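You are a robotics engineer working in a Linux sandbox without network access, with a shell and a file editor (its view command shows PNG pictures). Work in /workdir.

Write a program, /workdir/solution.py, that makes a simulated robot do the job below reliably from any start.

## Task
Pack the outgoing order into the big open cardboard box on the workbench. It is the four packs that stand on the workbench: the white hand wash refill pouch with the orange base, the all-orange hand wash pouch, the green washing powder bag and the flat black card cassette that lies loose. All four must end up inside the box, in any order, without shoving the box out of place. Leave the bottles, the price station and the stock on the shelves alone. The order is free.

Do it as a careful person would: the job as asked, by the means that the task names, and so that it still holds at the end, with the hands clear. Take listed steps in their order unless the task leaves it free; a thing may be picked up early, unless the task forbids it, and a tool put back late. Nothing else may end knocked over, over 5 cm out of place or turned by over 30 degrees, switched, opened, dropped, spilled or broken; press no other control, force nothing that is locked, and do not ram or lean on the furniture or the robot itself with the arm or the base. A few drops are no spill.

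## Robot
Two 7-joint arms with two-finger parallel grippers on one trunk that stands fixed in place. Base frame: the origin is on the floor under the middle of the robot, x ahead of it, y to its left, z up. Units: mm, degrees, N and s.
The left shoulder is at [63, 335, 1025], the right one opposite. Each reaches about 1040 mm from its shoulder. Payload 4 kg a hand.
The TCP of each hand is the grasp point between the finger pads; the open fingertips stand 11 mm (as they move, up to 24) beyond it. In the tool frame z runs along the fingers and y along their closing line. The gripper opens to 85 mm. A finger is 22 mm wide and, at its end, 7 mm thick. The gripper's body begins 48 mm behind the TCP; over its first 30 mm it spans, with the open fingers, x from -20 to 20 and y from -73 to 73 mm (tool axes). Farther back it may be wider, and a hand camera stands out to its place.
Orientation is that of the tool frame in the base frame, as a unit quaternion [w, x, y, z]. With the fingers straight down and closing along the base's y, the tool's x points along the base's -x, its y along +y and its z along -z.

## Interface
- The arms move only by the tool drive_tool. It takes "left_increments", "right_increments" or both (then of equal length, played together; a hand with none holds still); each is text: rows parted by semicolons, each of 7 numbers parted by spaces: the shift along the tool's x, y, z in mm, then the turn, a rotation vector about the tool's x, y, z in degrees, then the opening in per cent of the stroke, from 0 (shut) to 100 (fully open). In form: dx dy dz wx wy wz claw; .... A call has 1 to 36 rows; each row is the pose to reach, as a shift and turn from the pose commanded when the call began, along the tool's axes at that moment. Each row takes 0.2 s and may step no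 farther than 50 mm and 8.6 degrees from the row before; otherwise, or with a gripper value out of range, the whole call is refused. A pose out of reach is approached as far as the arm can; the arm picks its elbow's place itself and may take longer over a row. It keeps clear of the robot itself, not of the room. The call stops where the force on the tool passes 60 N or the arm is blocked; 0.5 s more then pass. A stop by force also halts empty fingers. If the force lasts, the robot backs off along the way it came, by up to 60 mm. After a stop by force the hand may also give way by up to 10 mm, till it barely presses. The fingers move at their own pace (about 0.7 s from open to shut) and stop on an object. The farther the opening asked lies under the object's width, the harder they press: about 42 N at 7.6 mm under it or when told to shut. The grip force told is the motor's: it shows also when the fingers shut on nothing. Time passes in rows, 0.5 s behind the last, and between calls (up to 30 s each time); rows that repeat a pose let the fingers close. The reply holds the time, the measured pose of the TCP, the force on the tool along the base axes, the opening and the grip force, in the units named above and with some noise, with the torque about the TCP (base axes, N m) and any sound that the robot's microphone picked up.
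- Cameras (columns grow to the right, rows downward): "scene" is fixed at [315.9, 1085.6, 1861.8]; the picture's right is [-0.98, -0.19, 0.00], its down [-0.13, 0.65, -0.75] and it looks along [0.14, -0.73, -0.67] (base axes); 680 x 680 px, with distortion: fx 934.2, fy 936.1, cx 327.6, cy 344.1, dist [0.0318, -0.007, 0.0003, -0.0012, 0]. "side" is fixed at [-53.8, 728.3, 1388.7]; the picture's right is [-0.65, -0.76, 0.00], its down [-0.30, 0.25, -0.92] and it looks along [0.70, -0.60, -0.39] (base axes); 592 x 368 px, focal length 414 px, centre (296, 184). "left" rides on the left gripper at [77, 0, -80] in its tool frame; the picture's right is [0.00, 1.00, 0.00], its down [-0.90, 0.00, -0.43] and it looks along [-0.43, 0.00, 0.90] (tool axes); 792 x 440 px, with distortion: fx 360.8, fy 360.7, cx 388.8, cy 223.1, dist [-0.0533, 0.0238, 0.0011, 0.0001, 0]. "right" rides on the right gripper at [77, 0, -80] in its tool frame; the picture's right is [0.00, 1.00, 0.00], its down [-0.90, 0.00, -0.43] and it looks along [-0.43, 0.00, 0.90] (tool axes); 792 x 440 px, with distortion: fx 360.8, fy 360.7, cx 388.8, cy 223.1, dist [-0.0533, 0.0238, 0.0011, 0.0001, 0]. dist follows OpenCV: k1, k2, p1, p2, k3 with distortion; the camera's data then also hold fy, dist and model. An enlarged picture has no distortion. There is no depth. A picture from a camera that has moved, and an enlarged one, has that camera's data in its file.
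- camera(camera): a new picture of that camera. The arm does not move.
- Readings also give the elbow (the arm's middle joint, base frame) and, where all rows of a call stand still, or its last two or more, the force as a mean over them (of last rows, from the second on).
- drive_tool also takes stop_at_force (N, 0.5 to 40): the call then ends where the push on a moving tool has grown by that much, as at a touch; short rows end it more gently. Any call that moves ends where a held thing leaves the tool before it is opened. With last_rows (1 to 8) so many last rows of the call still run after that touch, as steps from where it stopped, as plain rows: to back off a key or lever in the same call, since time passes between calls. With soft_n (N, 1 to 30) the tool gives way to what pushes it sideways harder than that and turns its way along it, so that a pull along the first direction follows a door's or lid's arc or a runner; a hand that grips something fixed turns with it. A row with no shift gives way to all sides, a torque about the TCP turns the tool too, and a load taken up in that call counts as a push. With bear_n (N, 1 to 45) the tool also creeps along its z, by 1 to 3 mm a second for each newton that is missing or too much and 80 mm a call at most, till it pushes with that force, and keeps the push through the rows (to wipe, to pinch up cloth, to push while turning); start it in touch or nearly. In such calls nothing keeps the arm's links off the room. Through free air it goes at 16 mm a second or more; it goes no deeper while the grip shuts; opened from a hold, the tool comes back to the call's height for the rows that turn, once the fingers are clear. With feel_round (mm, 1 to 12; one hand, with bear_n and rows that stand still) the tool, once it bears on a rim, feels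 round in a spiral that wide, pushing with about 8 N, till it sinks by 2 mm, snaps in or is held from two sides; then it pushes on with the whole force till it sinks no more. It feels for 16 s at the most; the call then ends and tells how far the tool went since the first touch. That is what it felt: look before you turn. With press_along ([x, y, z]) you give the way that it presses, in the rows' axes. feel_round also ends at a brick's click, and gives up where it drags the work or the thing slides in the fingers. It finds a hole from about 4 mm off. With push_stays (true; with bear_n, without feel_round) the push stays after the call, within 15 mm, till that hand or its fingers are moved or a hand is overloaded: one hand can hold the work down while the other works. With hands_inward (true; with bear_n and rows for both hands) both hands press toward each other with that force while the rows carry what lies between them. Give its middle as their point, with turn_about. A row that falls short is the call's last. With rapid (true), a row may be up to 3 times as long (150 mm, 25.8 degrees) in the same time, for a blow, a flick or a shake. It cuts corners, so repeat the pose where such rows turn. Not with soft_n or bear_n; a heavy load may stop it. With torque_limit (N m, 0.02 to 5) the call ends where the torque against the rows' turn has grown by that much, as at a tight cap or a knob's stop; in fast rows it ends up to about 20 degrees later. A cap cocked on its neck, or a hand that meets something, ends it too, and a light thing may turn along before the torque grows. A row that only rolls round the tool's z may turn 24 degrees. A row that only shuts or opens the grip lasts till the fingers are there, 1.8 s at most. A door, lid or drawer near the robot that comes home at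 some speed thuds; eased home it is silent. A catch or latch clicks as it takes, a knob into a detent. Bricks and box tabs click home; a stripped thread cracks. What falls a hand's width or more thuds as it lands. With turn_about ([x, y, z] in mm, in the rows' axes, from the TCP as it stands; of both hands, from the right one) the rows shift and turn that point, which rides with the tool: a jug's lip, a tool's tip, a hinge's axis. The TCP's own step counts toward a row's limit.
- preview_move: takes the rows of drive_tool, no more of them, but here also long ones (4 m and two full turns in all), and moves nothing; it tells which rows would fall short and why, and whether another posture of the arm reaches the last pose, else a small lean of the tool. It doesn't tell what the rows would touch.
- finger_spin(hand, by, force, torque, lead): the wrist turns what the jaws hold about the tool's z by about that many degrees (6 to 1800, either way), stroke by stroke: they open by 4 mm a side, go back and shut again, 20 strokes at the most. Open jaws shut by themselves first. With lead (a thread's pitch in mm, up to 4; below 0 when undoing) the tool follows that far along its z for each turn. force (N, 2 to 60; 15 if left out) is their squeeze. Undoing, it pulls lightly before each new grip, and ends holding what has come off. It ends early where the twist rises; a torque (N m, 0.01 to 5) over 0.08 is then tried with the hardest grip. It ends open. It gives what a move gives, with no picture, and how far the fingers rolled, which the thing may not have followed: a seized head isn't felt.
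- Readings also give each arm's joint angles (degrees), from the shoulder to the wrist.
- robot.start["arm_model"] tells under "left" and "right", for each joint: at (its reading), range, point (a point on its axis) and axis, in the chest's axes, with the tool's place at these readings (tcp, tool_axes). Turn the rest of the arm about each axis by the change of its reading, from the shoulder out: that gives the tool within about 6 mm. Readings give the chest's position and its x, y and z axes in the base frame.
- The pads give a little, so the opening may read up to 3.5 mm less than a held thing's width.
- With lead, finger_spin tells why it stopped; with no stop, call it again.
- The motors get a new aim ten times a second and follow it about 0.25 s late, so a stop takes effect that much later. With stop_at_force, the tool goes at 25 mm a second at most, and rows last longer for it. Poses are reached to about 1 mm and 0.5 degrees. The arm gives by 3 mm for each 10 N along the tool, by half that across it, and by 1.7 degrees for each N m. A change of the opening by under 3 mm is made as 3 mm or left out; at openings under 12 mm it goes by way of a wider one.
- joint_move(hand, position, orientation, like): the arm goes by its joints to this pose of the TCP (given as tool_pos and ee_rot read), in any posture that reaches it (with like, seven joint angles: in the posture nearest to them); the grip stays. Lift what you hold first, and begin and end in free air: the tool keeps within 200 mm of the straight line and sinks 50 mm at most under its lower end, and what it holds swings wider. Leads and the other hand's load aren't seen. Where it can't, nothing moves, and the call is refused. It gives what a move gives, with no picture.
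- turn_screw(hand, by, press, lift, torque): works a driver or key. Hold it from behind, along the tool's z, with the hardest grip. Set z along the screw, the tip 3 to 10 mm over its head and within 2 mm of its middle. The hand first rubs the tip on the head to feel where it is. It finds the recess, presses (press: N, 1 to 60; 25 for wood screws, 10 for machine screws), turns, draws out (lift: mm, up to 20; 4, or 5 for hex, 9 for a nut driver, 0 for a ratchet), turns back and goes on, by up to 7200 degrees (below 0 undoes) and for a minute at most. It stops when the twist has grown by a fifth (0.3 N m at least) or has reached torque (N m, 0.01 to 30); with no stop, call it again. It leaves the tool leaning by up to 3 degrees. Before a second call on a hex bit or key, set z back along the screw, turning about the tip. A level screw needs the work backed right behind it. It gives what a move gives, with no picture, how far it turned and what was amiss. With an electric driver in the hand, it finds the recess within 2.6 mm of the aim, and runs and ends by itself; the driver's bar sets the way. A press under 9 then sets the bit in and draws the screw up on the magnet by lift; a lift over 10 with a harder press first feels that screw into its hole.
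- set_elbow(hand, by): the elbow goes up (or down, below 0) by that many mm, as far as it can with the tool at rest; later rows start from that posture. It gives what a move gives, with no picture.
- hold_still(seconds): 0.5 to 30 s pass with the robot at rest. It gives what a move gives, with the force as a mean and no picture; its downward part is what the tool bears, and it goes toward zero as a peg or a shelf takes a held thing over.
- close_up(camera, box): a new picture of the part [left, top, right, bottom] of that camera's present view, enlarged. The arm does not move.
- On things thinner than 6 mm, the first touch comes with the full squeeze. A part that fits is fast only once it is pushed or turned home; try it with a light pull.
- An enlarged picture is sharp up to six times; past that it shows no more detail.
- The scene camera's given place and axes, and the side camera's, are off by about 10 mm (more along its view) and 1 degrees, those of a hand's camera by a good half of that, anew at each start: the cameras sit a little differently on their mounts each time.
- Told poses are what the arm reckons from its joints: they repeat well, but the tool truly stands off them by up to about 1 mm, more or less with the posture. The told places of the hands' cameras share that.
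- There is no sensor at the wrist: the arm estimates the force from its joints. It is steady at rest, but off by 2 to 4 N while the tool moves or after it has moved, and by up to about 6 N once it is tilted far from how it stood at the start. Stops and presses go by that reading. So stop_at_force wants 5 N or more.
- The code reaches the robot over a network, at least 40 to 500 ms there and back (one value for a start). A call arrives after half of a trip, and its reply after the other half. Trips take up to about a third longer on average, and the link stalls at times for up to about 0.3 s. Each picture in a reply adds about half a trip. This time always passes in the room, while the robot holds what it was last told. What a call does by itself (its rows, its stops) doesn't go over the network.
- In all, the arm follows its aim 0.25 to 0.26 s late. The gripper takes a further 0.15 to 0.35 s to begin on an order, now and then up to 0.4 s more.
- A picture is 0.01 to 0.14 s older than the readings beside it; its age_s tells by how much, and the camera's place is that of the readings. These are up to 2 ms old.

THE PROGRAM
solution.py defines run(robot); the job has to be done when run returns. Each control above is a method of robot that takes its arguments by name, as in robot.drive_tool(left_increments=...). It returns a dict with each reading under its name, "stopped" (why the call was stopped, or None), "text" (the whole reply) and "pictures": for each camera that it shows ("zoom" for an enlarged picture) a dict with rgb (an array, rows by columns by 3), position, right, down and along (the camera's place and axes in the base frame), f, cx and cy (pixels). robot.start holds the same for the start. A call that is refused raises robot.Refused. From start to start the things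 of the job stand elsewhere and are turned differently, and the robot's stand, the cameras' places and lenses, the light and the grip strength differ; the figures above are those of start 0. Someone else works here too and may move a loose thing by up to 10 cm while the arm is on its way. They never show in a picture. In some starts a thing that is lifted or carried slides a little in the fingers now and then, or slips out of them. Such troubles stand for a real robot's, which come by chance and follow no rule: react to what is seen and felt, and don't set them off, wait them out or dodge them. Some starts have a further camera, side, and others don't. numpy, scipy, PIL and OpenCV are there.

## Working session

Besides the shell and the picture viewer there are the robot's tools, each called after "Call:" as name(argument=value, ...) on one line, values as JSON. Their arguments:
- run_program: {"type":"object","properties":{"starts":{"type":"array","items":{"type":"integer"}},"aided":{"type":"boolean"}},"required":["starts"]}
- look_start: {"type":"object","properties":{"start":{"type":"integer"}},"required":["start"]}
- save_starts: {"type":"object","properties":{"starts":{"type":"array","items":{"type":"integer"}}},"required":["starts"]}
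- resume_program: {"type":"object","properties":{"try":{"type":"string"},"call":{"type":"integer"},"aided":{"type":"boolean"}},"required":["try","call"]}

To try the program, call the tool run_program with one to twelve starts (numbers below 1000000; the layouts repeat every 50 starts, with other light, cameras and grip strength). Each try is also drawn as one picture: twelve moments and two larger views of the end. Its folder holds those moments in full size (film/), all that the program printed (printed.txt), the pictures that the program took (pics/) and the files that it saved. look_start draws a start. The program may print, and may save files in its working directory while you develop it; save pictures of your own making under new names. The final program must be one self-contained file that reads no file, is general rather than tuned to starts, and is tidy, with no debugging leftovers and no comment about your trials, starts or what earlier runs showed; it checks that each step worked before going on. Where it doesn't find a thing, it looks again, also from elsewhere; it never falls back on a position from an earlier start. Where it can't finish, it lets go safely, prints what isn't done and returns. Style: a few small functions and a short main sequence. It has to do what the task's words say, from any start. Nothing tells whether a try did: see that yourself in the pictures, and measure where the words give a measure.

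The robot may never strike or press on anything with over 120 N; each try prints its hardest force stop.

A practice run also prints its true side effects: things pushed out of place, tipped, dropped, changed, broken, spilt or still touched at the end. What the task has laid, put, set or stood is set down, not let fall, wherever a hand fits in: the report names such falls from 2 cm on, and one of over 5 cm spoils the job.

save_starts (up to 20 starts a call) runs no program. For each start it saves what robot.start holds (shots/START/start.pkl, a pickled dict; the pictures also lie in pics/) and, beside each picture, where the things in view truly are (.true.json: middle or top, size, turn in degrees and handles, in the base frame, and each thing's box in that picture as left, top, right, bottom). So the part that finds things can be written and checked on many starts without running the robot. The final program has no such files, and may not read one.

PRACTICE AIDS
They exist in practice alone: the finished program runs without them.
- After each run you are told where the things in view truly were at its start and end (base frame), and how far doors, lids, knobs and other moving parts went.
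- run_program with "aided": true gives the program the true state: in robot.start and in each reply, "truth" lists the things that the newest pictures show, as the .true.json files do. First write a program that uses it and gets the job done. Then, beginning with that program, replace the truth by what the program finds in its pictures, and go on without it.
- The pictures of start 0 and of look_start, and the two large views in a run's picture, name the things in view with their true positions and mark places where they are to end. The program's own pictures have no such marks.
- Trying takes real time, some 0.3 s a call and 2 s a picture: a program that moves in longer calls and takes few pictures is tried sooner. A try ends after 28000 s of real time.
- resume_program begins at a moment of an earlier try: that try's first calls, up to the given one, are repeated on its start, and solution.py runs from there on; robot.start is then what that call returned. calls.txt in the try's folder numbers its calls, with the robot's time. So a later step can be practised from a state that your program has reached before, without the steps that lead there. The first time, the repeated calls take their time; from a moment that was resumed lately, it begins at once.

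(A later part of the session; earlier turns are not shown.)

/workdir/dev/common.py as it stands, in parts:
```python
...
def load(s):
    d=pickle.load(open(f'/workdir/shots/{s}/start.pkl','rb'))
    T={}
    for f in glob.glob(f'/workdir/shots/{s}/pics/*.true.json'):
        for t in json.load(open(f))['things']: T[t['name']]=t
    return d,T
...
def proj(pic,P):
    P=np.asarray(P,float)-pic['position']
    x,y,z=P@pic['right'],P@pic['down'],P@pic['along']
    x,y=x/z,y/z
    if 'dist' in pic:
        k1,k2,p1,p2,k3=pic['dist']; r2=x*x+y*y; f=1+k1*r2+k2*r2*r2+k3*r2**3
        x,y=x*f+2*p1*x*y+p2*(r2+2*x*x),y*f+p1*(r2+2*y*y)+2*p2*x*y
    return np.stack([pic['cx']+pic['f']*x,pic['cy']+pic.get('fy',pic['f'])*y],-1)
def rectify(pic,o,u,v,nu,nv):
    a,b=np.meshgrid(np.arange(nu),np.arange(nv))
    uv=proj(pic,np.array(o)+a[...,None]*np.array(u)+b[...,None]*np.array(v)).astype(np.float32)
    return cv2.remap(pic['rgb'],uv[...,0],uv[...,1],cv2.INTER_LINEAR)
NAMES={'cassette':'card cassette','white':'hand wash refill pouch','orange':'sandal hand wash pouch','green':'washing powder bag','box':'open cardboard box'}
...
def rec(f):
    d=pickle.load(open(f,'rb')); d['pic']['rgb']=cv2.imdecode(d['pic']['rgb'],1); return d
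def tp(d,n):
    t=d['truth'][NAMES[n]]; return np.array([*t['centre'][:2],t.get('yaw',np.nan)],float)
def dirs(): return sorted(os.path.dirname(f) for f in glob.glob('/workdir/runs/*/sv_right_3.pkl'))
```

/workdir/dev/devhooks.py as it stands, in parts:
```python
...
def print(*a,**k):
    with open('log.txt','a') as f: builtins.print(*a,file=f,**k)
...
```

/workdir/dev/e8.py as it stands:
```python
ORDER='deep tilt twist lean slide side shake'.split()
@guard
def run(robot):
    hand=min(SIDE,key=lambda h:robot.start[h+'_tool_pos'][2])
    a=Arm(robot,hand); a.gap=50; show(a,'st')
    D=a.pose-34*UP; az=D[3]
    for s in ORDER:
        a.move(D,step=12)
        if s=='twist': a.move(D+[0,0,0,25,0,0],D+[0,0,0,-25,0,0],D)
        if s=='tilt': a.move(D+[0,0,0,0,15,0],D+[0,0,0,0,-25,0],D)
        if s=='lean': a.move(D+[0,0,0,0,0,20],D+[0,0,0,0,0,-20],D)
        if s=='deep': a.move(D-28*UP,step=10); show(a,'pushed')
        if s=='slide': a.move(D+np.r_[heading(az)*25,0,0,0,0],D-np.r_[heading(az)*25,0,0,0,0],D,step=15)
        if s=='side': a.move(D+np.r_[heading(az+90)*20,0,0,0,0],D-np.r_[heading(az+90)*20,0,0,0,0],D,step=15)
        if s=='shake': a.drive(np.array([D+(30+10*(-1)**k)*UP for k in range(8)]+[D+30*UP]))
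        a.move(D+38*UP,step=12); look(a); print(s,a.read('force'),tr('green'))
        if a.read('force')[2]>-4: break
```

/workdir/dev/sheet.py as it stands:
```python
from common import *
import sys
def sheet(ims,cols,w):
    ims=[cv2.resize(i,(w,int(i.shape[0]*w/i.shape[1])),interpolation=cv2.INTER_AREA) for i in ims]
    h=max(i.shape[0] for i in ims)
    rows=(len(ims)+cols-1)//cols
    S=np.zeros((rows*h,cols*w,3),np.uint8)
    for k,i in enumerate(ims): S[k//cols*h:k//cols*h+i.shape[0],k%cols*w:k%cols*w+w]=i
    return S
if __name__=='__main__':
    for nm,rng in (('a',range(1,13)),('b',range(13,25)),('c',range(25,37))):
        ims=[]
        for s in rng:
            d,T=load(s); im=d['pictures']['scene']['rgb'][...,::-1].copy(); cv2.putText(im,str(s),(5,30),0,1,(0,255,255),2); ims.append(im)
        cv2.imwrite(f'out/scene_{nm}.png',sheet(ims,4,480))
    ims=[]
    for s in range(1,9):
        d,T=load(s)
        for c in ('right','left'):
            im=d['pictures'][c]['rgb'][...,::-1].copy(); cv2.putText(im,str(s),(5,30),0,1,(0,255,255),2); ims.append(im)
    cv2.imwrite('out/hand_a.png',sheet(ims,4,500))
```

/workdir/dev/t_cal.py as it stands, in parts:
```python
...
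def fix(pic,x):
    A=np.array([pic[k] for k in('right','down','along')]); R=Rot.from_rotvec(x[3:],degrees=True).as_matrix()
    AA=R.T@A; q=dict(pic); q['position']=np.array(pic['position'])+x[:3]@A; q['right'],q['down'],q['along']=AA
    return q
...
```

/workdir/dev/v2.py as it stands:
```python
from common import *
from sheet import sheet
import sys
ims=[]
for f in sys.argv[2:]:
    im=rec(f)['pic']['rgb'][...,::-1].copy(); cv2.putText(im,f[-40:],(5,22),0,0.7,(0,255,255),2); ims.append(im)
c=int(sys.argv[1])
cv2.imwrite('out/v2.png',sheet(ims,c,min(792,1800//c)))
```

Call:
run_program(starts=[4,5,6,8,11,12,13,16,20,24], aided=true)

```text
start 4: the program ran to its end; ended at 348 s after 142 calls; force stops 0; side effects: washing powder bag was let fall 4 cm into its place; picture: runs/025_start4/film.png
truly, at the start (base frame, mm): card cassette middle [522.0, 434.0, 775.0], turned 174.0 degrees; open cardboard box middle [580.0, 140.0, 880.0], turned 179.0 degrees; sandal hand wash pouch middle [449.0, -298.0, 872.0], turned -117.0 degrees; washing powder bag middle [721.0, 436.0, 870.0], turned 180.0 degrees; hand wash refill pouch middle [522.0, -492.0, 872.0], turned -79.0 degrees
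truly, at the end (base frame, mm): card cassette middle [522.0, 434.0, 775.0], turned 174.0 degrees; open cardboard box middle [580.0, 140.0, 880.0], turned 179.0 degrees; sandal hand wash pouch middle [449.0, -298.0, 872.0], turned -117.0 degrees; washing powder bag middle [723.0, 438.0, 868.0]; hand wash refill pouch middle [522.0, -492.0, 872.0], turned -79.0 degrees; bottle cap middle [909.0, 486.0, 970.0], turned -80.0 degrees; bottle cap middle [920.0, 370.0, 942.0], turned -110.0 degrees; toilet cleaner bottle middle [910.0, 480.0, 861.0], turned -80.0 degrees; disinfectant bottle middle [920.0, 370.0, 853.0], turned -110.0 degrees; floor cleaner price card middle [1097.0, 254.0, 1183.0], turned -90.0 degrees
truly, parts that move: left workbench drawer slides from 0 (shut) to 475 (open) mm: 0 at the start, 0 to 0 on the way, 0 at the end

start 5: the program ran to its end; ended at 292 s after 146 calls; force stops 0; side effects: none; picture: runs/025_start5/film.png
truly, at the start (base frame, mm): card cassette middle [446.0, 403.0, 775.0], turned 53.0 degrees; open cardboard box middle [810.0, 41.0, 880.0], turned 145.0 degrees; sandal hand wash pouch middle [481.0, -309.0, 872.0], turned 143.0 degrees; washing powder bag middle [620.0, 498.0, 870.0], turned 95.0 degrees; hand wash refill pouch middle [751.0, -395.0, 872.0], turned 75.0 degrees
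truly, at the end (base frame, mm): card cassette middle [446.0, 403.0, 775.0], turned 53.0 degrees; open cardboard box middle [810.0, 41.0, 880.0], turned 145.0 degrees; sandal hand wash pouch middle [481.0, -309.0, 872.0], turned 143.0 degrees; washing powder bag middle [622.0, 482.0, 869.0]; hand wash refill pouch middle [751.0, -395.0, 872.0], turned 75.0 degrees; bottle cap middle [909.0, 486.0, 970.0], turned -80.0 degrees; bottle cap middle [920.0, 370.0, 942.0], turned -110.0 degrees; toilet cleaner bottle middle [910.0, 480.0, 861.0], turned -80.0 degrees; disinfectant bottle middle [920.0, 370.0, 853.0], turned -110.0 degrees

start 6: the program ran to its end; ended at 160 s after 71 calls; force stops 0; side effects: none; picture: runs/025_start6/film.png
truly, at the start (base frame, mm): card cassette middle [456.0, 290.0, 775.0], turned -36.0 degrees; open cardboard box middle [785.0, 60.0, 880.0], turned -114.0 degrees; sandal hand wash pouch middle [427.0, -189.0, 872.0], turned 136.0 degrees; washing powder bag middle [669.0, 506.0, 870.0], turned 159.0 degrees; hand wash refill pouch middle [731.0, -352.0, 872.0], turned 57.0 degrees
truly, at the end (base frame, mm): card cassette middle [456.0, 290.0, 775.0], turned -36.0 degrees; open cardboard box middle [785.0, 60.0, 880.0], turned -114.0 degrees; sandal hand wash pouch middle [427.0, -189.0, 872.0], turned 136.0 degrees; washing powder bag middle [669.0, 529.0, 908.0]; hand wash refill pouch middle [731.0, -352.0, 872.0], turned 57.0 degrees; bottle cap middle [909.0, 486.0, 970.0], turned -80.0 degrees; bottle cap middle [920.0, 370.0, 942.0], turned -110.0 degrees; toilet cleaner bottle middle [910.0, 480.0, 861.0], turned -80.0 degrees; disinfectant bottle middle [920.0, 370.0, 853.0],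 turned -110.0 degrees

start 8: the program ran to its end; ended at 314 s after 148 calls; force stops 0; side effects: none; picture: runs/025_start8/film.png
truly, at the start (base frame, mm): card cassette middle [442.0, 297.0, 775.0], turned 110.0 degrees; open cardboard box middle [869.0, 80.0, 880.0], turned -97.0 degrees; sandal hand wash pouch middle [482.0, -403.0, 872.0], turned 117.0 degrees; washing powder bag middle [646.0, 460.0, 870.0], turned -68.0 degrees; hand wash refill pouch middle [577.0, -217.0, 872.0], turned 58.0 degrees
truly, at the end (base frame, mm): card cassette middle [442.0, 297.0, 775.0], turned 110.0 degrees; open cardboard box middle [869.0, 80.0, 880.0], turned -97.0 degrees; sandal hand wash pouch middle [482.0, -403.0, 872.0], turned 117.0 degrees; washing powder bag middle [659.0, 462.0, 869.0]; hand wash refill pouch middle [577.0, -217.0, 872.0], turned 58.0 degrees; bottle cap middle [909.0, 486.0, 970.0], turned -80.0 degrees; bottle cap middle [920.0, 370.0, 942.0], turned -110.0 degrees; toilet cleaner bottle middle [910.0, 480.0, 861.0], turned -80.0 degrees; disinfectant bottle middle [920.0, 370.0, 853.0], turned -110.0 degrees
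truly, parts that move: left workbench drawer slides from 0 (shut) to 475 (open) mm: 0 at the start, 0 to 0 on the way, 0 at the end

start 11: the program ran to its end; ended at 302 s after 150 calls; force stops 0; side effects: none; picture: runs/025_start11/film.png
truly, at the start (base frame, mm): card cassette middle [495.0, 254.0, 775.0], turned -106.0 degrees; open cardboard box middle [790.0, -15.0, 880.0], turned -11.0 degrees; sandal hand wash pouch middle [563.0, -397.0, 872.0], turned 158.0 degrees; washing powder bag middle [712.0, 386.0, 870.0], turned 76.0 degrees; hand wash refill pouch middle [782.0, -390.0, 872.0], turned -116.0 degrees
truly, at the end (base frame, mm): card cassette middle [495.0, 254.0, 775.0], turned -106.0 degrees; open cardboard box middle [790.0, -15.0, 880.0], turned -11.0 degrees; sandal hand wash pouch middle [563.0, -397.0, 872.0], turned 158.0 degrees; washing powder bag middle [712.0, 385.0, 867.0]; hand wash refill pouch middle [782.0, -390.0, 872.0], turned -116.0 degrees; bottle cap middle [959.0, 486.0, 970.0], turned -80.0 degrees; bottle cap middle [970.0, 370.0, 942.0], turned -110.0 degrees; disinfectant bottle middle [970.0, 370.0, 853.0], turned -110.0 degrees; toilet cleaner bottle middle [960.0, 480.0, 861.0], turned -80.0 degrees
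truly, parts that move: left workbench drawer slides from 0 (shut) to 475 (open) mm: 0 at the start, 0 to 0 on the way, 0 at the end

start 12: the program ran to its end; ended at 363 s after 146 calls; force stops 0; side effects: none; picture: runs/025_start12/film.png
truly, at the start (base frame, mm): card cassette middle [518.0, 485.0, 775.0], turned -58.0 degrees; open cardboard box middle [616.0, 9.0, 880.0], turned -90.0 degrees; sandal hand wash pouch middle [539.0, -466.0, 872.0], turned 65.0 degrees; washing powder bag middle [672.0, 420.0, 870.0], turned -93.0 degrees; hand wash refill pouch middle [762.0, -338.0, 872.0], turned -85.0 degrees
truly, at the end (base frame, mm): card cassette middle [518.0, 485.0, 775.0], turned -58.0 degrees; open cardboard box middle [616.0, 9.0, 880.0], turned -90.0 degrees; sandal hand wash pouch middle [539.0, -466.0, 872.0], turned 65.0 degrees; washing powder bag middle [672.0, 446.0, 869.0]; hand wash refill pouch middle [762.0, -338.0, 872.0], turned -85.0 degrees; bottle cap middle [970.0, 420.0, 942.0], turned -110.0 degrees; bottle cap middle [959.0, 536.0, 970.0], turned -80.0 degrees; disinfectant bottle middle [970.0, 420.0, 853.0], turned -110.0 degrees; toilet cleaner bottle middle [960.0, 530.0, 861.0], turned -80.0 degrees; left workbench drawer middle [632.0, 325.0, 638.0], slid to 0.0 (shut 0.0, open 475.0)
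truly, parts that move: left workbench drawer slides from 0 (shut) to 475 (open) mm: 0 at the start, 0 to 0 on the way, 0 at the end

start 13: the program ran to its end; ended at 306 s after 152 calls; force stops 0; side effects: none; picture: runs/025_start13/film.png
truly, at the start (base frame, mm): card cassette middle [485.0, 456.0, 775.0], turned 177.0 degrees; open cardboard box middle [587.0, 94.0, 880.0], turned 22.0 degrees; sandal hand wash pouch middle [629.0, -208.0, 872.0], turned -173.0 degrees; washing powder bag middle [668.0, 438.0, 870.0], turned -124.0 degrees; hand wash refill pouch middle [509.0, -402.0, 872.0], turned 119.0 degrees
truly, at the end (base frame, mm): card cassette middle [485.0, 456.0, 775.0], turned 177.0 degrees; open cardboard box middle [587.0, 94.0, 880.0], turned 22.0 degrees; sandal hand wash pouch middle [629.0, -208.0, 872.0], turned -173.0 degrees; washing powder bag middle [658.0, 426.0, 869.0]; hand wash refill pouch middle [509.0, -402.0, 872.0], turned 119.0 degrees; bottle cap middle [959.0, 486.0, 970.0], turned -80.0 degrees; bottle cap middle [970.0, 370.0, 942.0], turned -110.0 degrees; toilet cleaner bottle middle [960.0, 480.0, 861.0], turned -80.0 degrees; disinfectant bottle middle [970.0, 370.0, 853.0], turned -110.0 degrees; left workbench drawer middle [632.0, 275.0, 638.0], slid to 0.0 (shut 0.0, open 475.0)
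truly, parts that move: left workbench drawer slides from 0 (shut) to 475 (open) mm: 0 at the start, 0 to 0 on the way, 0 at the end

start 16: the program ran to its end; ended at 308 s after 144 calls; force stops 0; side effects: none; picture: runs/025_start16/film.png
truly, at the start (base frame, mm): card cassette middle [456.0, 467.0, 775.0], turned 102.0 degrees; open cardboard box middle [702.0, 57.0, 880.0], turned 40.0 degrees; sandal hand wash pouch middle [544.0, -368.0, 872.0], turned -108.0 degrees; washing powder bag middle [671.0, 458.0, 870.0], turned 61.0 degrees; hand wash refill pouch middle [721.0, -342.0, 872.0], turned 160.0 degrees
truly, at the end (base frame, mm): card cassette middle [456.0, 467.0, 775.0], turned 102.0 degrees; open cardboard box middle [702.0, 57.0, 880.0], turned 40.0 degrees; sandal hand wash pouch middle [544.0, -368.0, 872.0], turned -108.0 degrees; washing powder bag middle [671.0, 455.0, 869.0]; hand wash refill pouch middle [721.0, -342.0, 872.0], turned 160.0 degrees; bottle cap middle [909.0, 486.0, 970.0], turned -80.0 degrees; bottle cap middle [920.0, 370.0, 942.0], turned -110.0 degrees; toilet cleaner bottle middle [910.0, 480.0, 861.0], turned -80.0 degrees; disinfectant bottle middle [920.0, 370.0, 853.0], turned -110.0 degrees
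truly, parts that move: left workbench drawer slides from 0 (shut) to 475 (open) mm: 0 at the start, 0 to 0 on the way, 0 at the end

start 20: the program ran to its end; ended at 301 s after 140 calls; force stops 0; side effects: none; picture: runs/025_start20/film.png
truly, at the start (base frame, mm): card cassette middle [786.0, 282.0, 775.0], turned 179.0 degrees; open cardboard box middle [653.0, -109.0, 880.0], turned 81.0 degrees; sandal hand wash pouch middle [763.0, -459.0, 872.0], turned 77.0 degrees; washing powder bag middle [735.0, 421.0, 870.0], turned 160.0 degrees; hand wash refill pouch middle [583.0, -519.0, 872.0], turned 0.0 degrees
truly, at the end (base frame, mm): card cassette middle [786.0, 282.0, 775.0], turned 179.0 degrees; open cardboard box middle [653.0, -109.0, 880.0], turned 81.0 degrees; sandal hand wash pouch middle [763.0, -459.0, 872.0], turned 77.0 degrees; washing powder bag middle [744.0, 420.0, 868.0]; hand wash refill pouch middle [583.0, -519.0, 872.0], turned 0.0 degrees; bottle cap middle [1009.0, 436.0, 970.0], turned -80.0 degrees; bottle cap middle [1020.0, 320.0, 942.0], turned -110.0 degrees; toilet cleaner bottle middle [1010.0, 430.0, 861.0], turned -80.0 degrees; disinfectant bottle middle [1020.0, 320.0, 853.0], turned -110.0 degrees
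truly, parts that move: left workbench drawer slides from 0 (shut) to 475 (open) mm: 0 at the start, 0 to 0 on the way, 0 at the end

start 24: the program ran to its end; ended at 310 s after 152 calls; force stops 0; side effects: washing powder bag was let fall 4 cm into its place; picture: runs/025_start24/film.png
truly, at the start (base frame, mm): card cassette middle [499.0, 223.0, 775.0], turned -75.0 degrees; open cardboard box middle [912.0, 29.0, 880.0], turned -157.0 degrees; sandal hand wash pouch middle [510.0, -260.0, 872.0], turned -179.0 degrees; washing powder bag middle [706.0, 439.0, 870.0], turned -42.0 degrees; hand wash refill pouch middle [596.0, -384.0, 872.0], turned 134.0 degrees
truly, at the end (base frame, mm): card cassette middle [499.0, 223.0, 775.0], turned -75.0 degrees; open cardboard box middle [912.0, 29.0, 880.0], turned -157.0 degrees; sandal hand wash pouch middle [510.0, -260.0, 872.0], turned -179.0 degrees; washing powder bag middle [716.0, 430.0, 868.0]; hand wash refill pouch middle [596.0, -384.0, 872.0], turned 134.0 degrees; bottle cap middle [1009.0, 486.0, 970.0], turned -80.0 degrees; bottle cap middle [1020.0, 370.0, 942.0], turned -110.0 degrees; toilet cleaner bottle middle [1010.0, 480.0, 861.0], turned -80.0 degrees; disinfectant bottle middle [1020.0, 370.0, 853.0], turned -110.0 degrees
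truly, parts that move: left workbench drawer slides from 0 (shut) to 475 (open) mm: 0 at the start, 0 to 0 on the way, 0 at the end
```

```bash
cd /workdir/runs; for d in 025_*; do echo "$d $(grep -c CYC $d/log.txt)"; grep -E 'SNAG|LOST|FELL|Error' $d/log.txt | cut -c1-130; done; cat 025_*/log.txt | grep CYC | grep -v LOST | awk '{k=$2" "$4; n[k]++; if($0~/SNAG/)s[k]++; r[k]+=$2-$11} END{for(k in n)print k,n[k],s[k]+0,r[k]/n[k]}' | sort
```

```text
025_start11 16
CYC 22 25.0 -1 gf 37.5 w 1.4 1.4 rel 2 F 0 SNAG -10 5 -11 1
025_start12 16
025_start13 16
CYC 22 12.0 8 gf 16.0 w 1.6 2.4 rel 11 F -1 SNAG -11 8 -11 8 -10 8
025_start16 16
CYC 30 25.0 -1 gf 18.6 w 2.7 1.6 rel 22 F 1 SNAG -12 3
CYC 22 25.0 gf 19.0 LOST stopped in row 6 (left hand): the held thing left the tool; the commanded pose is now the measured one
025_start20 16
CYC 22 25.0 gf 26.1 LOST stopped in row 7 (left hand): the held thing left the tool; the commanded pose is now the measured one
CYC 36 12.0 -1 gf 29.7 w 4.8 1.5 rel 18 F 0 SNAG -10 5
CYC 30 25.0 gf 26.7 LOST stopped in row 6 (left hand): the held thing left the tool; the commanded pose is now the measured one
025_start24 16
CYC 22 25.0 8 gf 34.6 w 1.6 1.6 rel 11 F -1 SNAG -12 9
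CYC 30 25.0 -1 gf 34.8 w 1.6 1.6 rel 23 F -2 SNAG -14 3
CYC 36 12.0 -1 gf 34.8 w 2.0 2.9 rel 24 F -3 SNAG -12 5
025_start4 16
CYC 30 25.0 gf 33.8 LOST stopped in row 6 (left hand): the held thing left the tool; the commanded pose is now the measured one
025_start5 16
025_start6 7
CYC 30 25.0 -1 gf 37.6 w 2.4 1.5 rel 21 F 0 SNAG -13 2
CYC 36 12.0 8 gf 41.7 w 4.3 1.5 rel 11 F -12 SNAG -12 5 -11 4 -12 4
025_start8 16
CYC 36 12.0 8 gf 31.5 w 5.6 4.4 rel 31 F 1 SNAG -9 0
22 -1 24 1 13.5
22 8 24 2 12.9583
30 -1 17 3 12.7647
30 8 27 0 8.7037
36 -1 33 2 12.1515
36 8 22 2 11.9545
```

```bash
cd /workdir/dev; tail -2 ../runs/025_start6/calls.txt; sed -i "s/^ORDER=.*/ORDER='tilt twist lean slide side shake'.split()/; s/a.gap=50/a.gap=45/; s/D=a.pose-34\*UP/D=a.pose-38*UP/" e8.py; cat p_geom.py p_plan.py p_arm.py devhooks.py e8.py > ../solution.py
```

```text
70 158.2 s drive_tool
71 160.2 s drive_tool
```

Call:
resume_program(try="025_start6", call=71, aided=true)

```text
start 6: the program ran to its end; ended at 169 s after 4 calls; force stops 0; side effects: powder is still touched; picture: runs/026_start6/film.png
truly, at the start (base frame, mm): card cassette middle [456.0, 290.0, 775.0], turned -36.0 degrees; open cardboard box middle [785.0, 60.0, 880.0], turned -114.0 degrees; sandal hand wash pouch middle [427.0, -189.0, 872.0], turned 136.0 degrees; washing powder bag middle [669.0, 506.0, 870.0], turned 159.0 degrees; hand wash refill pouch middle [731.0, -352.0, 872.0], turned 57.0 degrees
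truly, at the end (base frame, mm): card cassette middle [456.0, 290.0, 775.0], turned -36.0 degrees; open cardboard box middle [785.0, 60.0, 880.0], turned -114.0 degrees; sandal hand wash pouch middle [427.0, -189.0, 872.0], turned 136.0 degrees; washing powder bag middle [670.0, 536.0, 868.0]; hand wash refill pouch middle [731.0, -352.0, 872.0], turned 57.0 degrees; bottle cap middle [909.0, 486.0, 970.0], turned -80.0 degrees; bottle cap middle [920.0, 370.0, 942.0], turned -110.0 degrees; toilet cleaner bottle middle [910.0, 480.0, 861.0], turned -80.0 degrees; disinfectant bottle middle [920.0, 370.0, 853.0], turned -110.0 degrees
```

```bash
cd /workdir/runs; cat 026_*/log.txt | cut -c1-160
```

```text
st        t=160.2 left p=[662.5 503.2 996.9 -20.9  11.8   6.6] err= spare=102 F=[  0.8   2.  -10.4] w=44.4 gf=0.0 q=[ -6.7  36.6  20.3  66.7 -16.6  65.8  48.6] 
tilt [1.2 1.  0.2] {'centre': [670.0, 536.0, 868.0], 'top_z': 978.0}
```

```bash
cd /workdir/dev; export OMP_NUM_THREADS=1; R=../runs/020_start13; python v2.py 3 $R/sv_left_{1,2,3}.pkl $R/sv_right_{1,2,3}.pkl $R/sv_left_0.pkl $R/sv_right_0.pkl $R/final.pkl; python - <<'E'
from common import *
print([d.split('/')[-1] for d in dirs()])
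d=rec('../runs/020_start13/sv_right_3.pkl')
for n in NAMES.values(): print(d['truth'][n])
E
```

```text
['006_start0', '006_start20', '007_start1', '007_start10', '007_start12', '007_start13', '007_start14', '007_start15', '007_start2', '007_start3', '007_start4', '007_start5', '007_start7', '007_start8', '008_start0', '008_start1', '008_start15', '011_start1', '011_start10', '011_start11', '011_start12', '011_start2', '011_start3', '011_start4', '011_start5', '011_start6', '011_start7', '011_start8', '011_start9', '020_start10', '020_start11', '020_start13', '020_start14', '020_start16', '020_start17', '020_start18', '020_start19', '020_start21', '020_start22', '020_start23', '020_start6']
{'name': 'card cassette', 'centre': [485.0, 456.0, 775.0], 'size': [114.0, 74.0, 30.0], 'yaw': 177.0, 'tilt': 0, 'foot_top_z': [760.0, 790.0]}
{'name': 'hand wash refill pouch', 'centre': [509.0, -402.0, 872.0], 'size': [125.0, 72.0, 225.0], 'yaw': 119.0, 'tilt': 0, 'foot_top_z': [760.0, 985.0]}
{'name': 'sandal hand wash pouch', 'centre': [629.0, -208.0, 872.0], 'size': [135.0, 74.0, 225.0], 'yaw': -173.0, 'tilt': 0, 'foot_top_z': [760.0, 985.0]}
{'name': 'washing powder bag', 'centre': [668.0, 438.0, 870.0], 'size': [160.0, 78.0, 220.0], 'yaw': -124.0, 'tilt': 0, 'foot_top_z': [760.0, 980.0]}
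{'name': 'open cardboard box', 'centre': [587.0, 94.0, 880.0], 'size': [408.0, 317.0, 240.0], 'yaw': 22.0, 'tilt': 0, 'foot_top_z': [760.0, 1000.0]}
```

View /workdir/dev/out/v2.png

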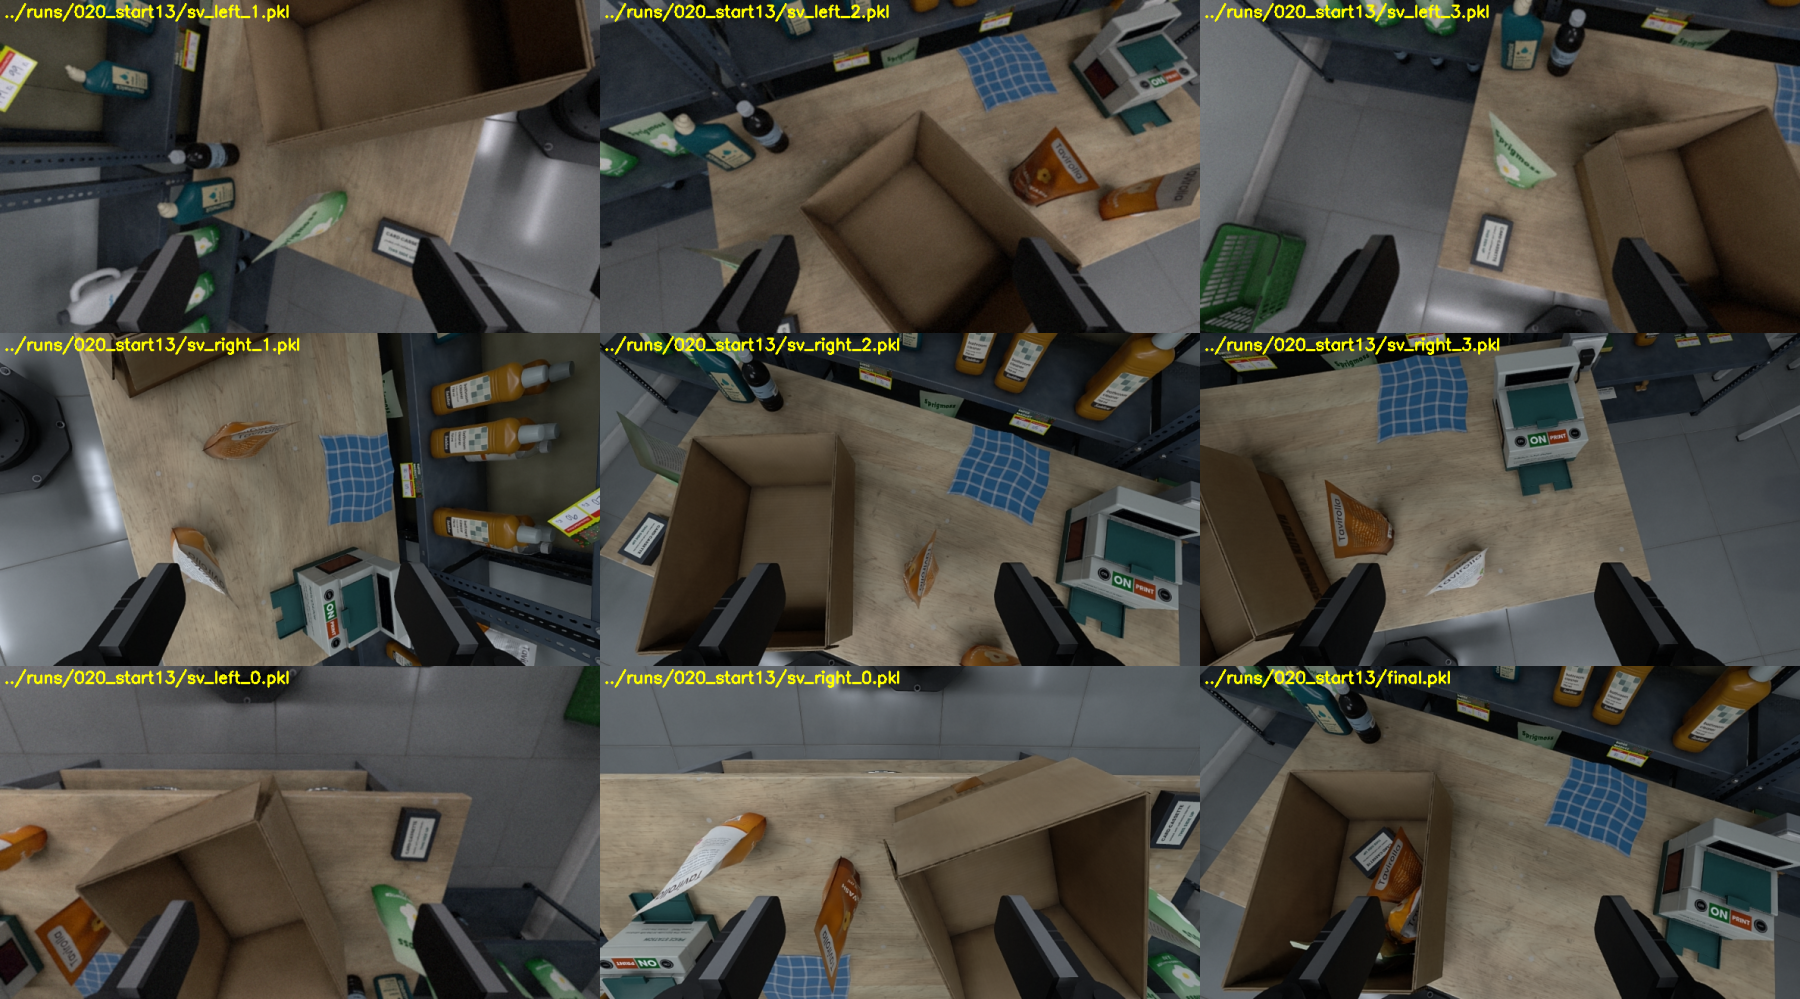

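```bash
cd /workdir/dev; export OMP_NUM_THREADS=1; python t_cal.py > out/cal.txt; tail -4 out/cal.txt; cat > v3.py <<'E'
from common import *
from t_cal import fix
from sheet import sheet
cal=pickle.load(open('out/cal.pkl','rb'))
H={'white':225,'orange':225,'green':220}
ims=[]
# view each pouch rectified on its own vertical mid-plane
for n in ('green','orange','white'):
  c=[]
  for d in dirs()[-24:]:
    for f in glob.glob(d+'/sv_*.pkl'):
        r=pickle.load(open(f,'rb'))
        if NAMES[n] not in r['truth']: continue
        p=tp(r,n); u=np.array([np.cos(np.radians(p[2])),np.sin(np.radians(p[2])),0]); nn=np.cross(u,[0,0,1])
        C=np.r_[p[:2],870]; v=np.array(r['pic']['position'])-C
        uv=proj(r['pic'],[C+[0,0,110],C-[0,0,110]])
        if (uv>[60,30]).all() and (uv<[730,300]).all() and v@r['pic']['along']<0: c.append((abs(v@nn)/np.linalg.norm(v),f,d))
  for _,f,d in sorted(c,reverse=True)[:14:2]:
    r=rec(f); pic=fix(r['pic'],cal[d][int(r['hand']=='right')]); p=tp(r,n); u=np.array([np.cos(np.radians(p[2])),np.sin(np.radians(p[2])),0])
    im=rectify(pic,np.r_[p[:2],1010]-u*110,u*.8,[0,0,-.8],275,350)[...,::-1].copy()
    w={'white':125,'orange':135,'green':160}[n]
    cv2.rectangle(im,(int((110-w/2)/.8),int((1010-760-H[n])/.8)),(int((110+w/2)/.8),int(250/.8)),(255,0,255),1)
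    ims.append(im)
cv2.imwrite('out/v2.png',sheet(ims,7,250))
E
python v3.py
```

```text
/020_start23 1448 1284 rms 0.27 x [ 2.05 -3.53 10.97 -0.42  0.38  0.4  -3.98  1.25 -1.64 -0.29  0.19  0.45] bench 747 0.7
/020_start23 999 925 rms 0.24 x [ 1.68 -2.57 10.1  -0.31  0.38  0.34 -4.34  1.36 -2.43 -0.31  0.2   0.41] bench 545 1.1
s/020_start6 1168 946 rms 0.35 x [ 2.9  -4.74  5.16 -0.48 -0.13  0.69  0.9   3.84  1.11 -0.12 -0.02 -0.04] bench 528 0.8
s/020_start6 745 637 rms 0.23 x [ 2.65 -0.48  7.48 -0.08 -0.17  0.37  0.84  2.9  -0.06 -0.22 -0.04 -0.18] bench 354 2.0
```

View /workdir/dev/out/v2.png

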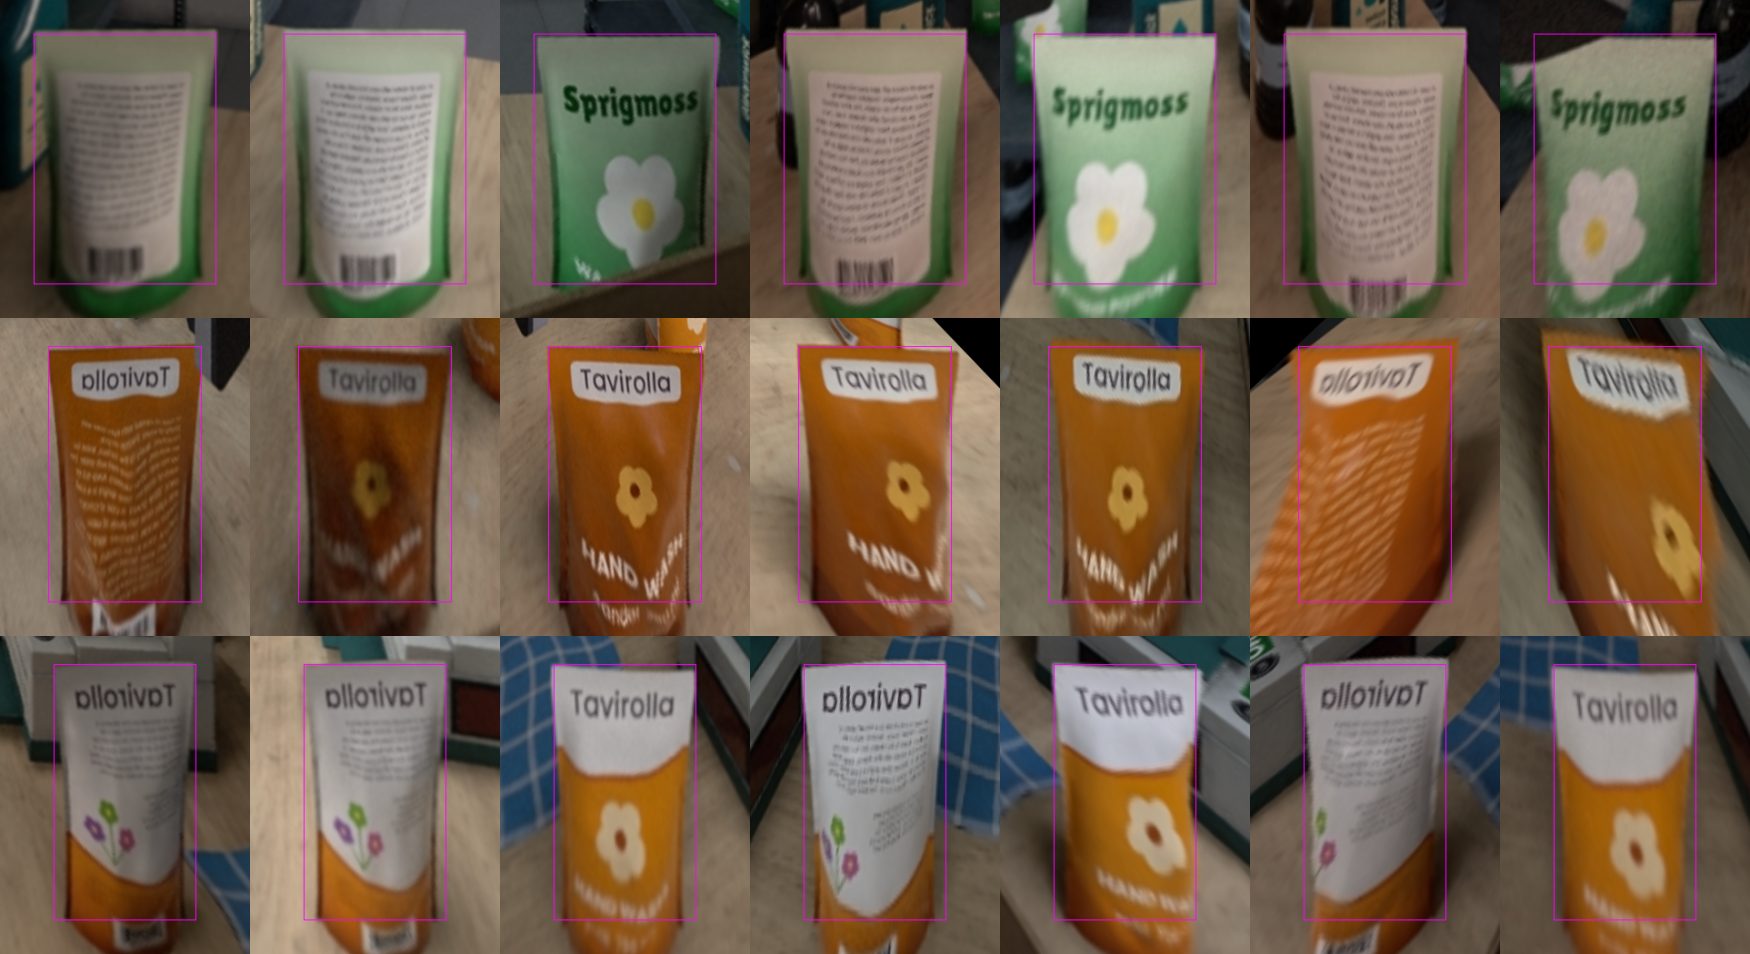

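```bash
cd /workdir/dev; export OMP_NUM_THREADS=1; cat > t_col.py <<'E'
from common import *
from t_cal import fix
np.set_printoptions(precision=2)
cal=pickle.load(open('out/cal.pkl','rb'))
H={'white':225,'orange':225,'green':220}; W={'white':125,'orange':135,'green':160}
def feat(rgb):
    l=np.log(rgb.astype(np.float32)+6); return np.stack([l[...,0]-l[...,2],l[...,1]-(l[...,0]+l[...,2])/2,l.mean(-1)],-1)
def samp(pic,F,P):
    uv=proj(pic,P); z=(P-pic['position'])@pic['along']; ok=(z>50)&(uv>[5,5]).all(1)&(uv<[785,290]).all(1)
    return F[uv[ok,1].astype(int),uv[ok,0].astype(int)]
S={}; refs=[]
rng=np.random.default_rng(0)
for d in dirs():
  for h in('left','right'):
    rs=[rec(f'{d}/sv_{h}_{k}.pkl') for k in range(4)]; T=rs[-1]['truth']
    if any(n not in T for n in NAMES.values()): T=pickle.load(open(d+'/sv_right_3.pkl','rb'))['truth']
    pics=[fix(r['pic'],cal[d][int(h=='right')]) for r in rs]; Fs=[feat(cv2.GaussianBlur(p['rgb'],(0,0),1)) for p in pics]
    B=np.c_[rng.uniform(480,900,3000),rng.uniform(-450,450,3000),np.full(3000,760)]
    per=[np.median(samp(p,F,B),0) for p,F in zip(pics,Fs)]
    ref=np.median(np.vstack([samp(p,F,B) for p,F in zip(pics,Fs)]),0); refs.append(ref)
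    for p,F,q in zip(pics,Fs,per):
        S.setdefault('viewref',[]).append(q[None]-ref)
        S.setdefault('bench',[]).append(samp(p,F,B[:100])-ref)
        for n in H:
            if (n=='green')!=(h=='left'): continue
            t=T[NAMES[n]]; u=np.array([np.cos(np.radians(t['yaw'])),np.sin(np.radians(t['yaw'])),0]); C=np.r_[t['centre'][:2],760]
            for nm,(z0,z1) in dict(top=(H[n]-40,H[n]-8),mid=(80,150),low=(10,50)).items():
                P=C+rng.uniform(-1,1,(40,1))*(W[n]/2-22)*u+rng.uniform(z0,z1,(40,1))*[0,0,1]
                S.setdefault(n+nm,[]).append(samp(p,F,P)-ref)
        if h=='left':
            t=T[NAMES['cassette']]; u=np.array([np.cos(np.radians(t['yaw'])),np.sin(np.radians(t['yaw'])),0]); v=np.cross(u,[0,0,1]); C=np.r_[t['centre'][:2],790]
            S.setdefault('label',[]).append(samp(p,F,C+rng.uniform(-40,40,(30,1))*u+rng.uniform(-22,22,(30,1))*v)-ref)
            S.setdefault('frame',[]).append(samp(p,F,C+rng.choice([-52,52],(30,1))*u+rng.uniform(-30,30,(30,1))*v)-ref)
print('refs',np.percentile(refs,[0,10,50,90,100],axis=0).T)
for k,v in S.items():
    v=np.vstack(v); print(f'{k:10s}',*np.percentile(v,[5,25,50,75,95],axis=0).T)
ims=[]
for d in dirs()[-16:]:
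    r=rec(d+'/sv_left_3.pkl'); pic=fix(r['pic'],cal[d][0]); t=r['truth'].get(NAMES['cassette'])
    if not t: continue
    u=np.array([np.cos(np.radians(t['yaw'])),np.sin(np.radians(t['yaw'])),0]); v=np.cross(u,[0,0,1]); C=np.r_[t['centre'][:2],790]
    im=rectify(pic,C-80*u-60*v,u*.5,v*.5,320,240)[...,::-1].copy(); cv2.rectangle(im,(46,46),(274,194),(255,0,255),1); ims.append(im)
from sheet import sheet
cv2.imwrite('out/v2.png',sheet(ims,4,320))
E
python t_col.py
```

```text
refs [[ 0.24  0.28  0.36  0.5   0.59]
 [-0.    0.02  0.03  0.05  0.06]
 [ 4.02  4.22  4.49  4.71  4.84]]
viewref    [-0.06 -0.02  0.    0.05  0.17] [-0.01 -0.    0.    0.    0.01] [-0.42 -0.14  0.    0.12  0.34]
bench      [-0.29 -0.06 -0.    0.14  0.43] [-0.03 -0.01 -0.    0.01  0.05] [-1.09 -0.35  0.    0.22  0.47]
greentop   [-0.36 -0.33 -0.26 -0.22 -0.19] [0.02 0.04 0.05 0.05 0.06] [-0.04  0.38  0.55  0.65  0.93]
greenmid   [-0.41 -0.37 -0.31 -0.28 -0.22] [-0.04 -0.03  0.09  0.16  0.26] [-0.18  0.22  0.48  0.62  0.91]
greenlow   [-0.43 -0.38 -0.32 -0.27 -0.2 ] [-0.04 -0.03  0.05  0.24  0.44] [-0.18  0.17  0.45  0.64  0.97]
label      [-0.45 -0.4  -0.35 -0.32 -0.3 ] [-0.04 -0.03 -0.03 -0.02 -0.  ] [0.13 0.36 0.51 0.62 0.78]
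frame      [-0.63 -0.57 -0.53 -0.46 -0.37] [-0.09 -0.07 -0.06 -0.05 -0.03] [-1.05 -0.84 -0.7  -0.54 -0.33]
whitetop   [-0.41 -0.36 -0.33 -0.28 -0.23] [-0.07 -0.05 -0.05 -0.04 -0.03] [-0.01  0.31  0.49  0.64  0.84]
whitemid   [-0.4  -0.36 -0.31 -0.26  1.71] [-0.05 -0.05 -0.04 -0.03  0.53] [-0.24  0.29  0.54  0.68  0.89]
whitelow   [-0.36 -0.3  -0.15  0.69  1.73] [-0.08 -0.04 -0.03  0.12  0.51] [-0.37 -0.03  0.39  0.62  0.79]
orangetop  [-0.33 -0.25 -0.14 -0.01  0.29] [-0.07 -0.05 -0.04 -0.03 -0.  ] [-0.3   0.04  0.26  0.43  0.72]
orangemid  [-0.26  0.14  0.8   1.34  1.92] [-0.05 -0.02  0.1   0.24  0.49] [-0.74 -0.45 -0.18  0.11  0.51]
orangelow  [-0.14  0.43  0.72  1.02  1.52] [-0.05 -0.02  0.04  0.11  0.24] [-0.78 -0.51 -0.23  0.03  0.42]
```

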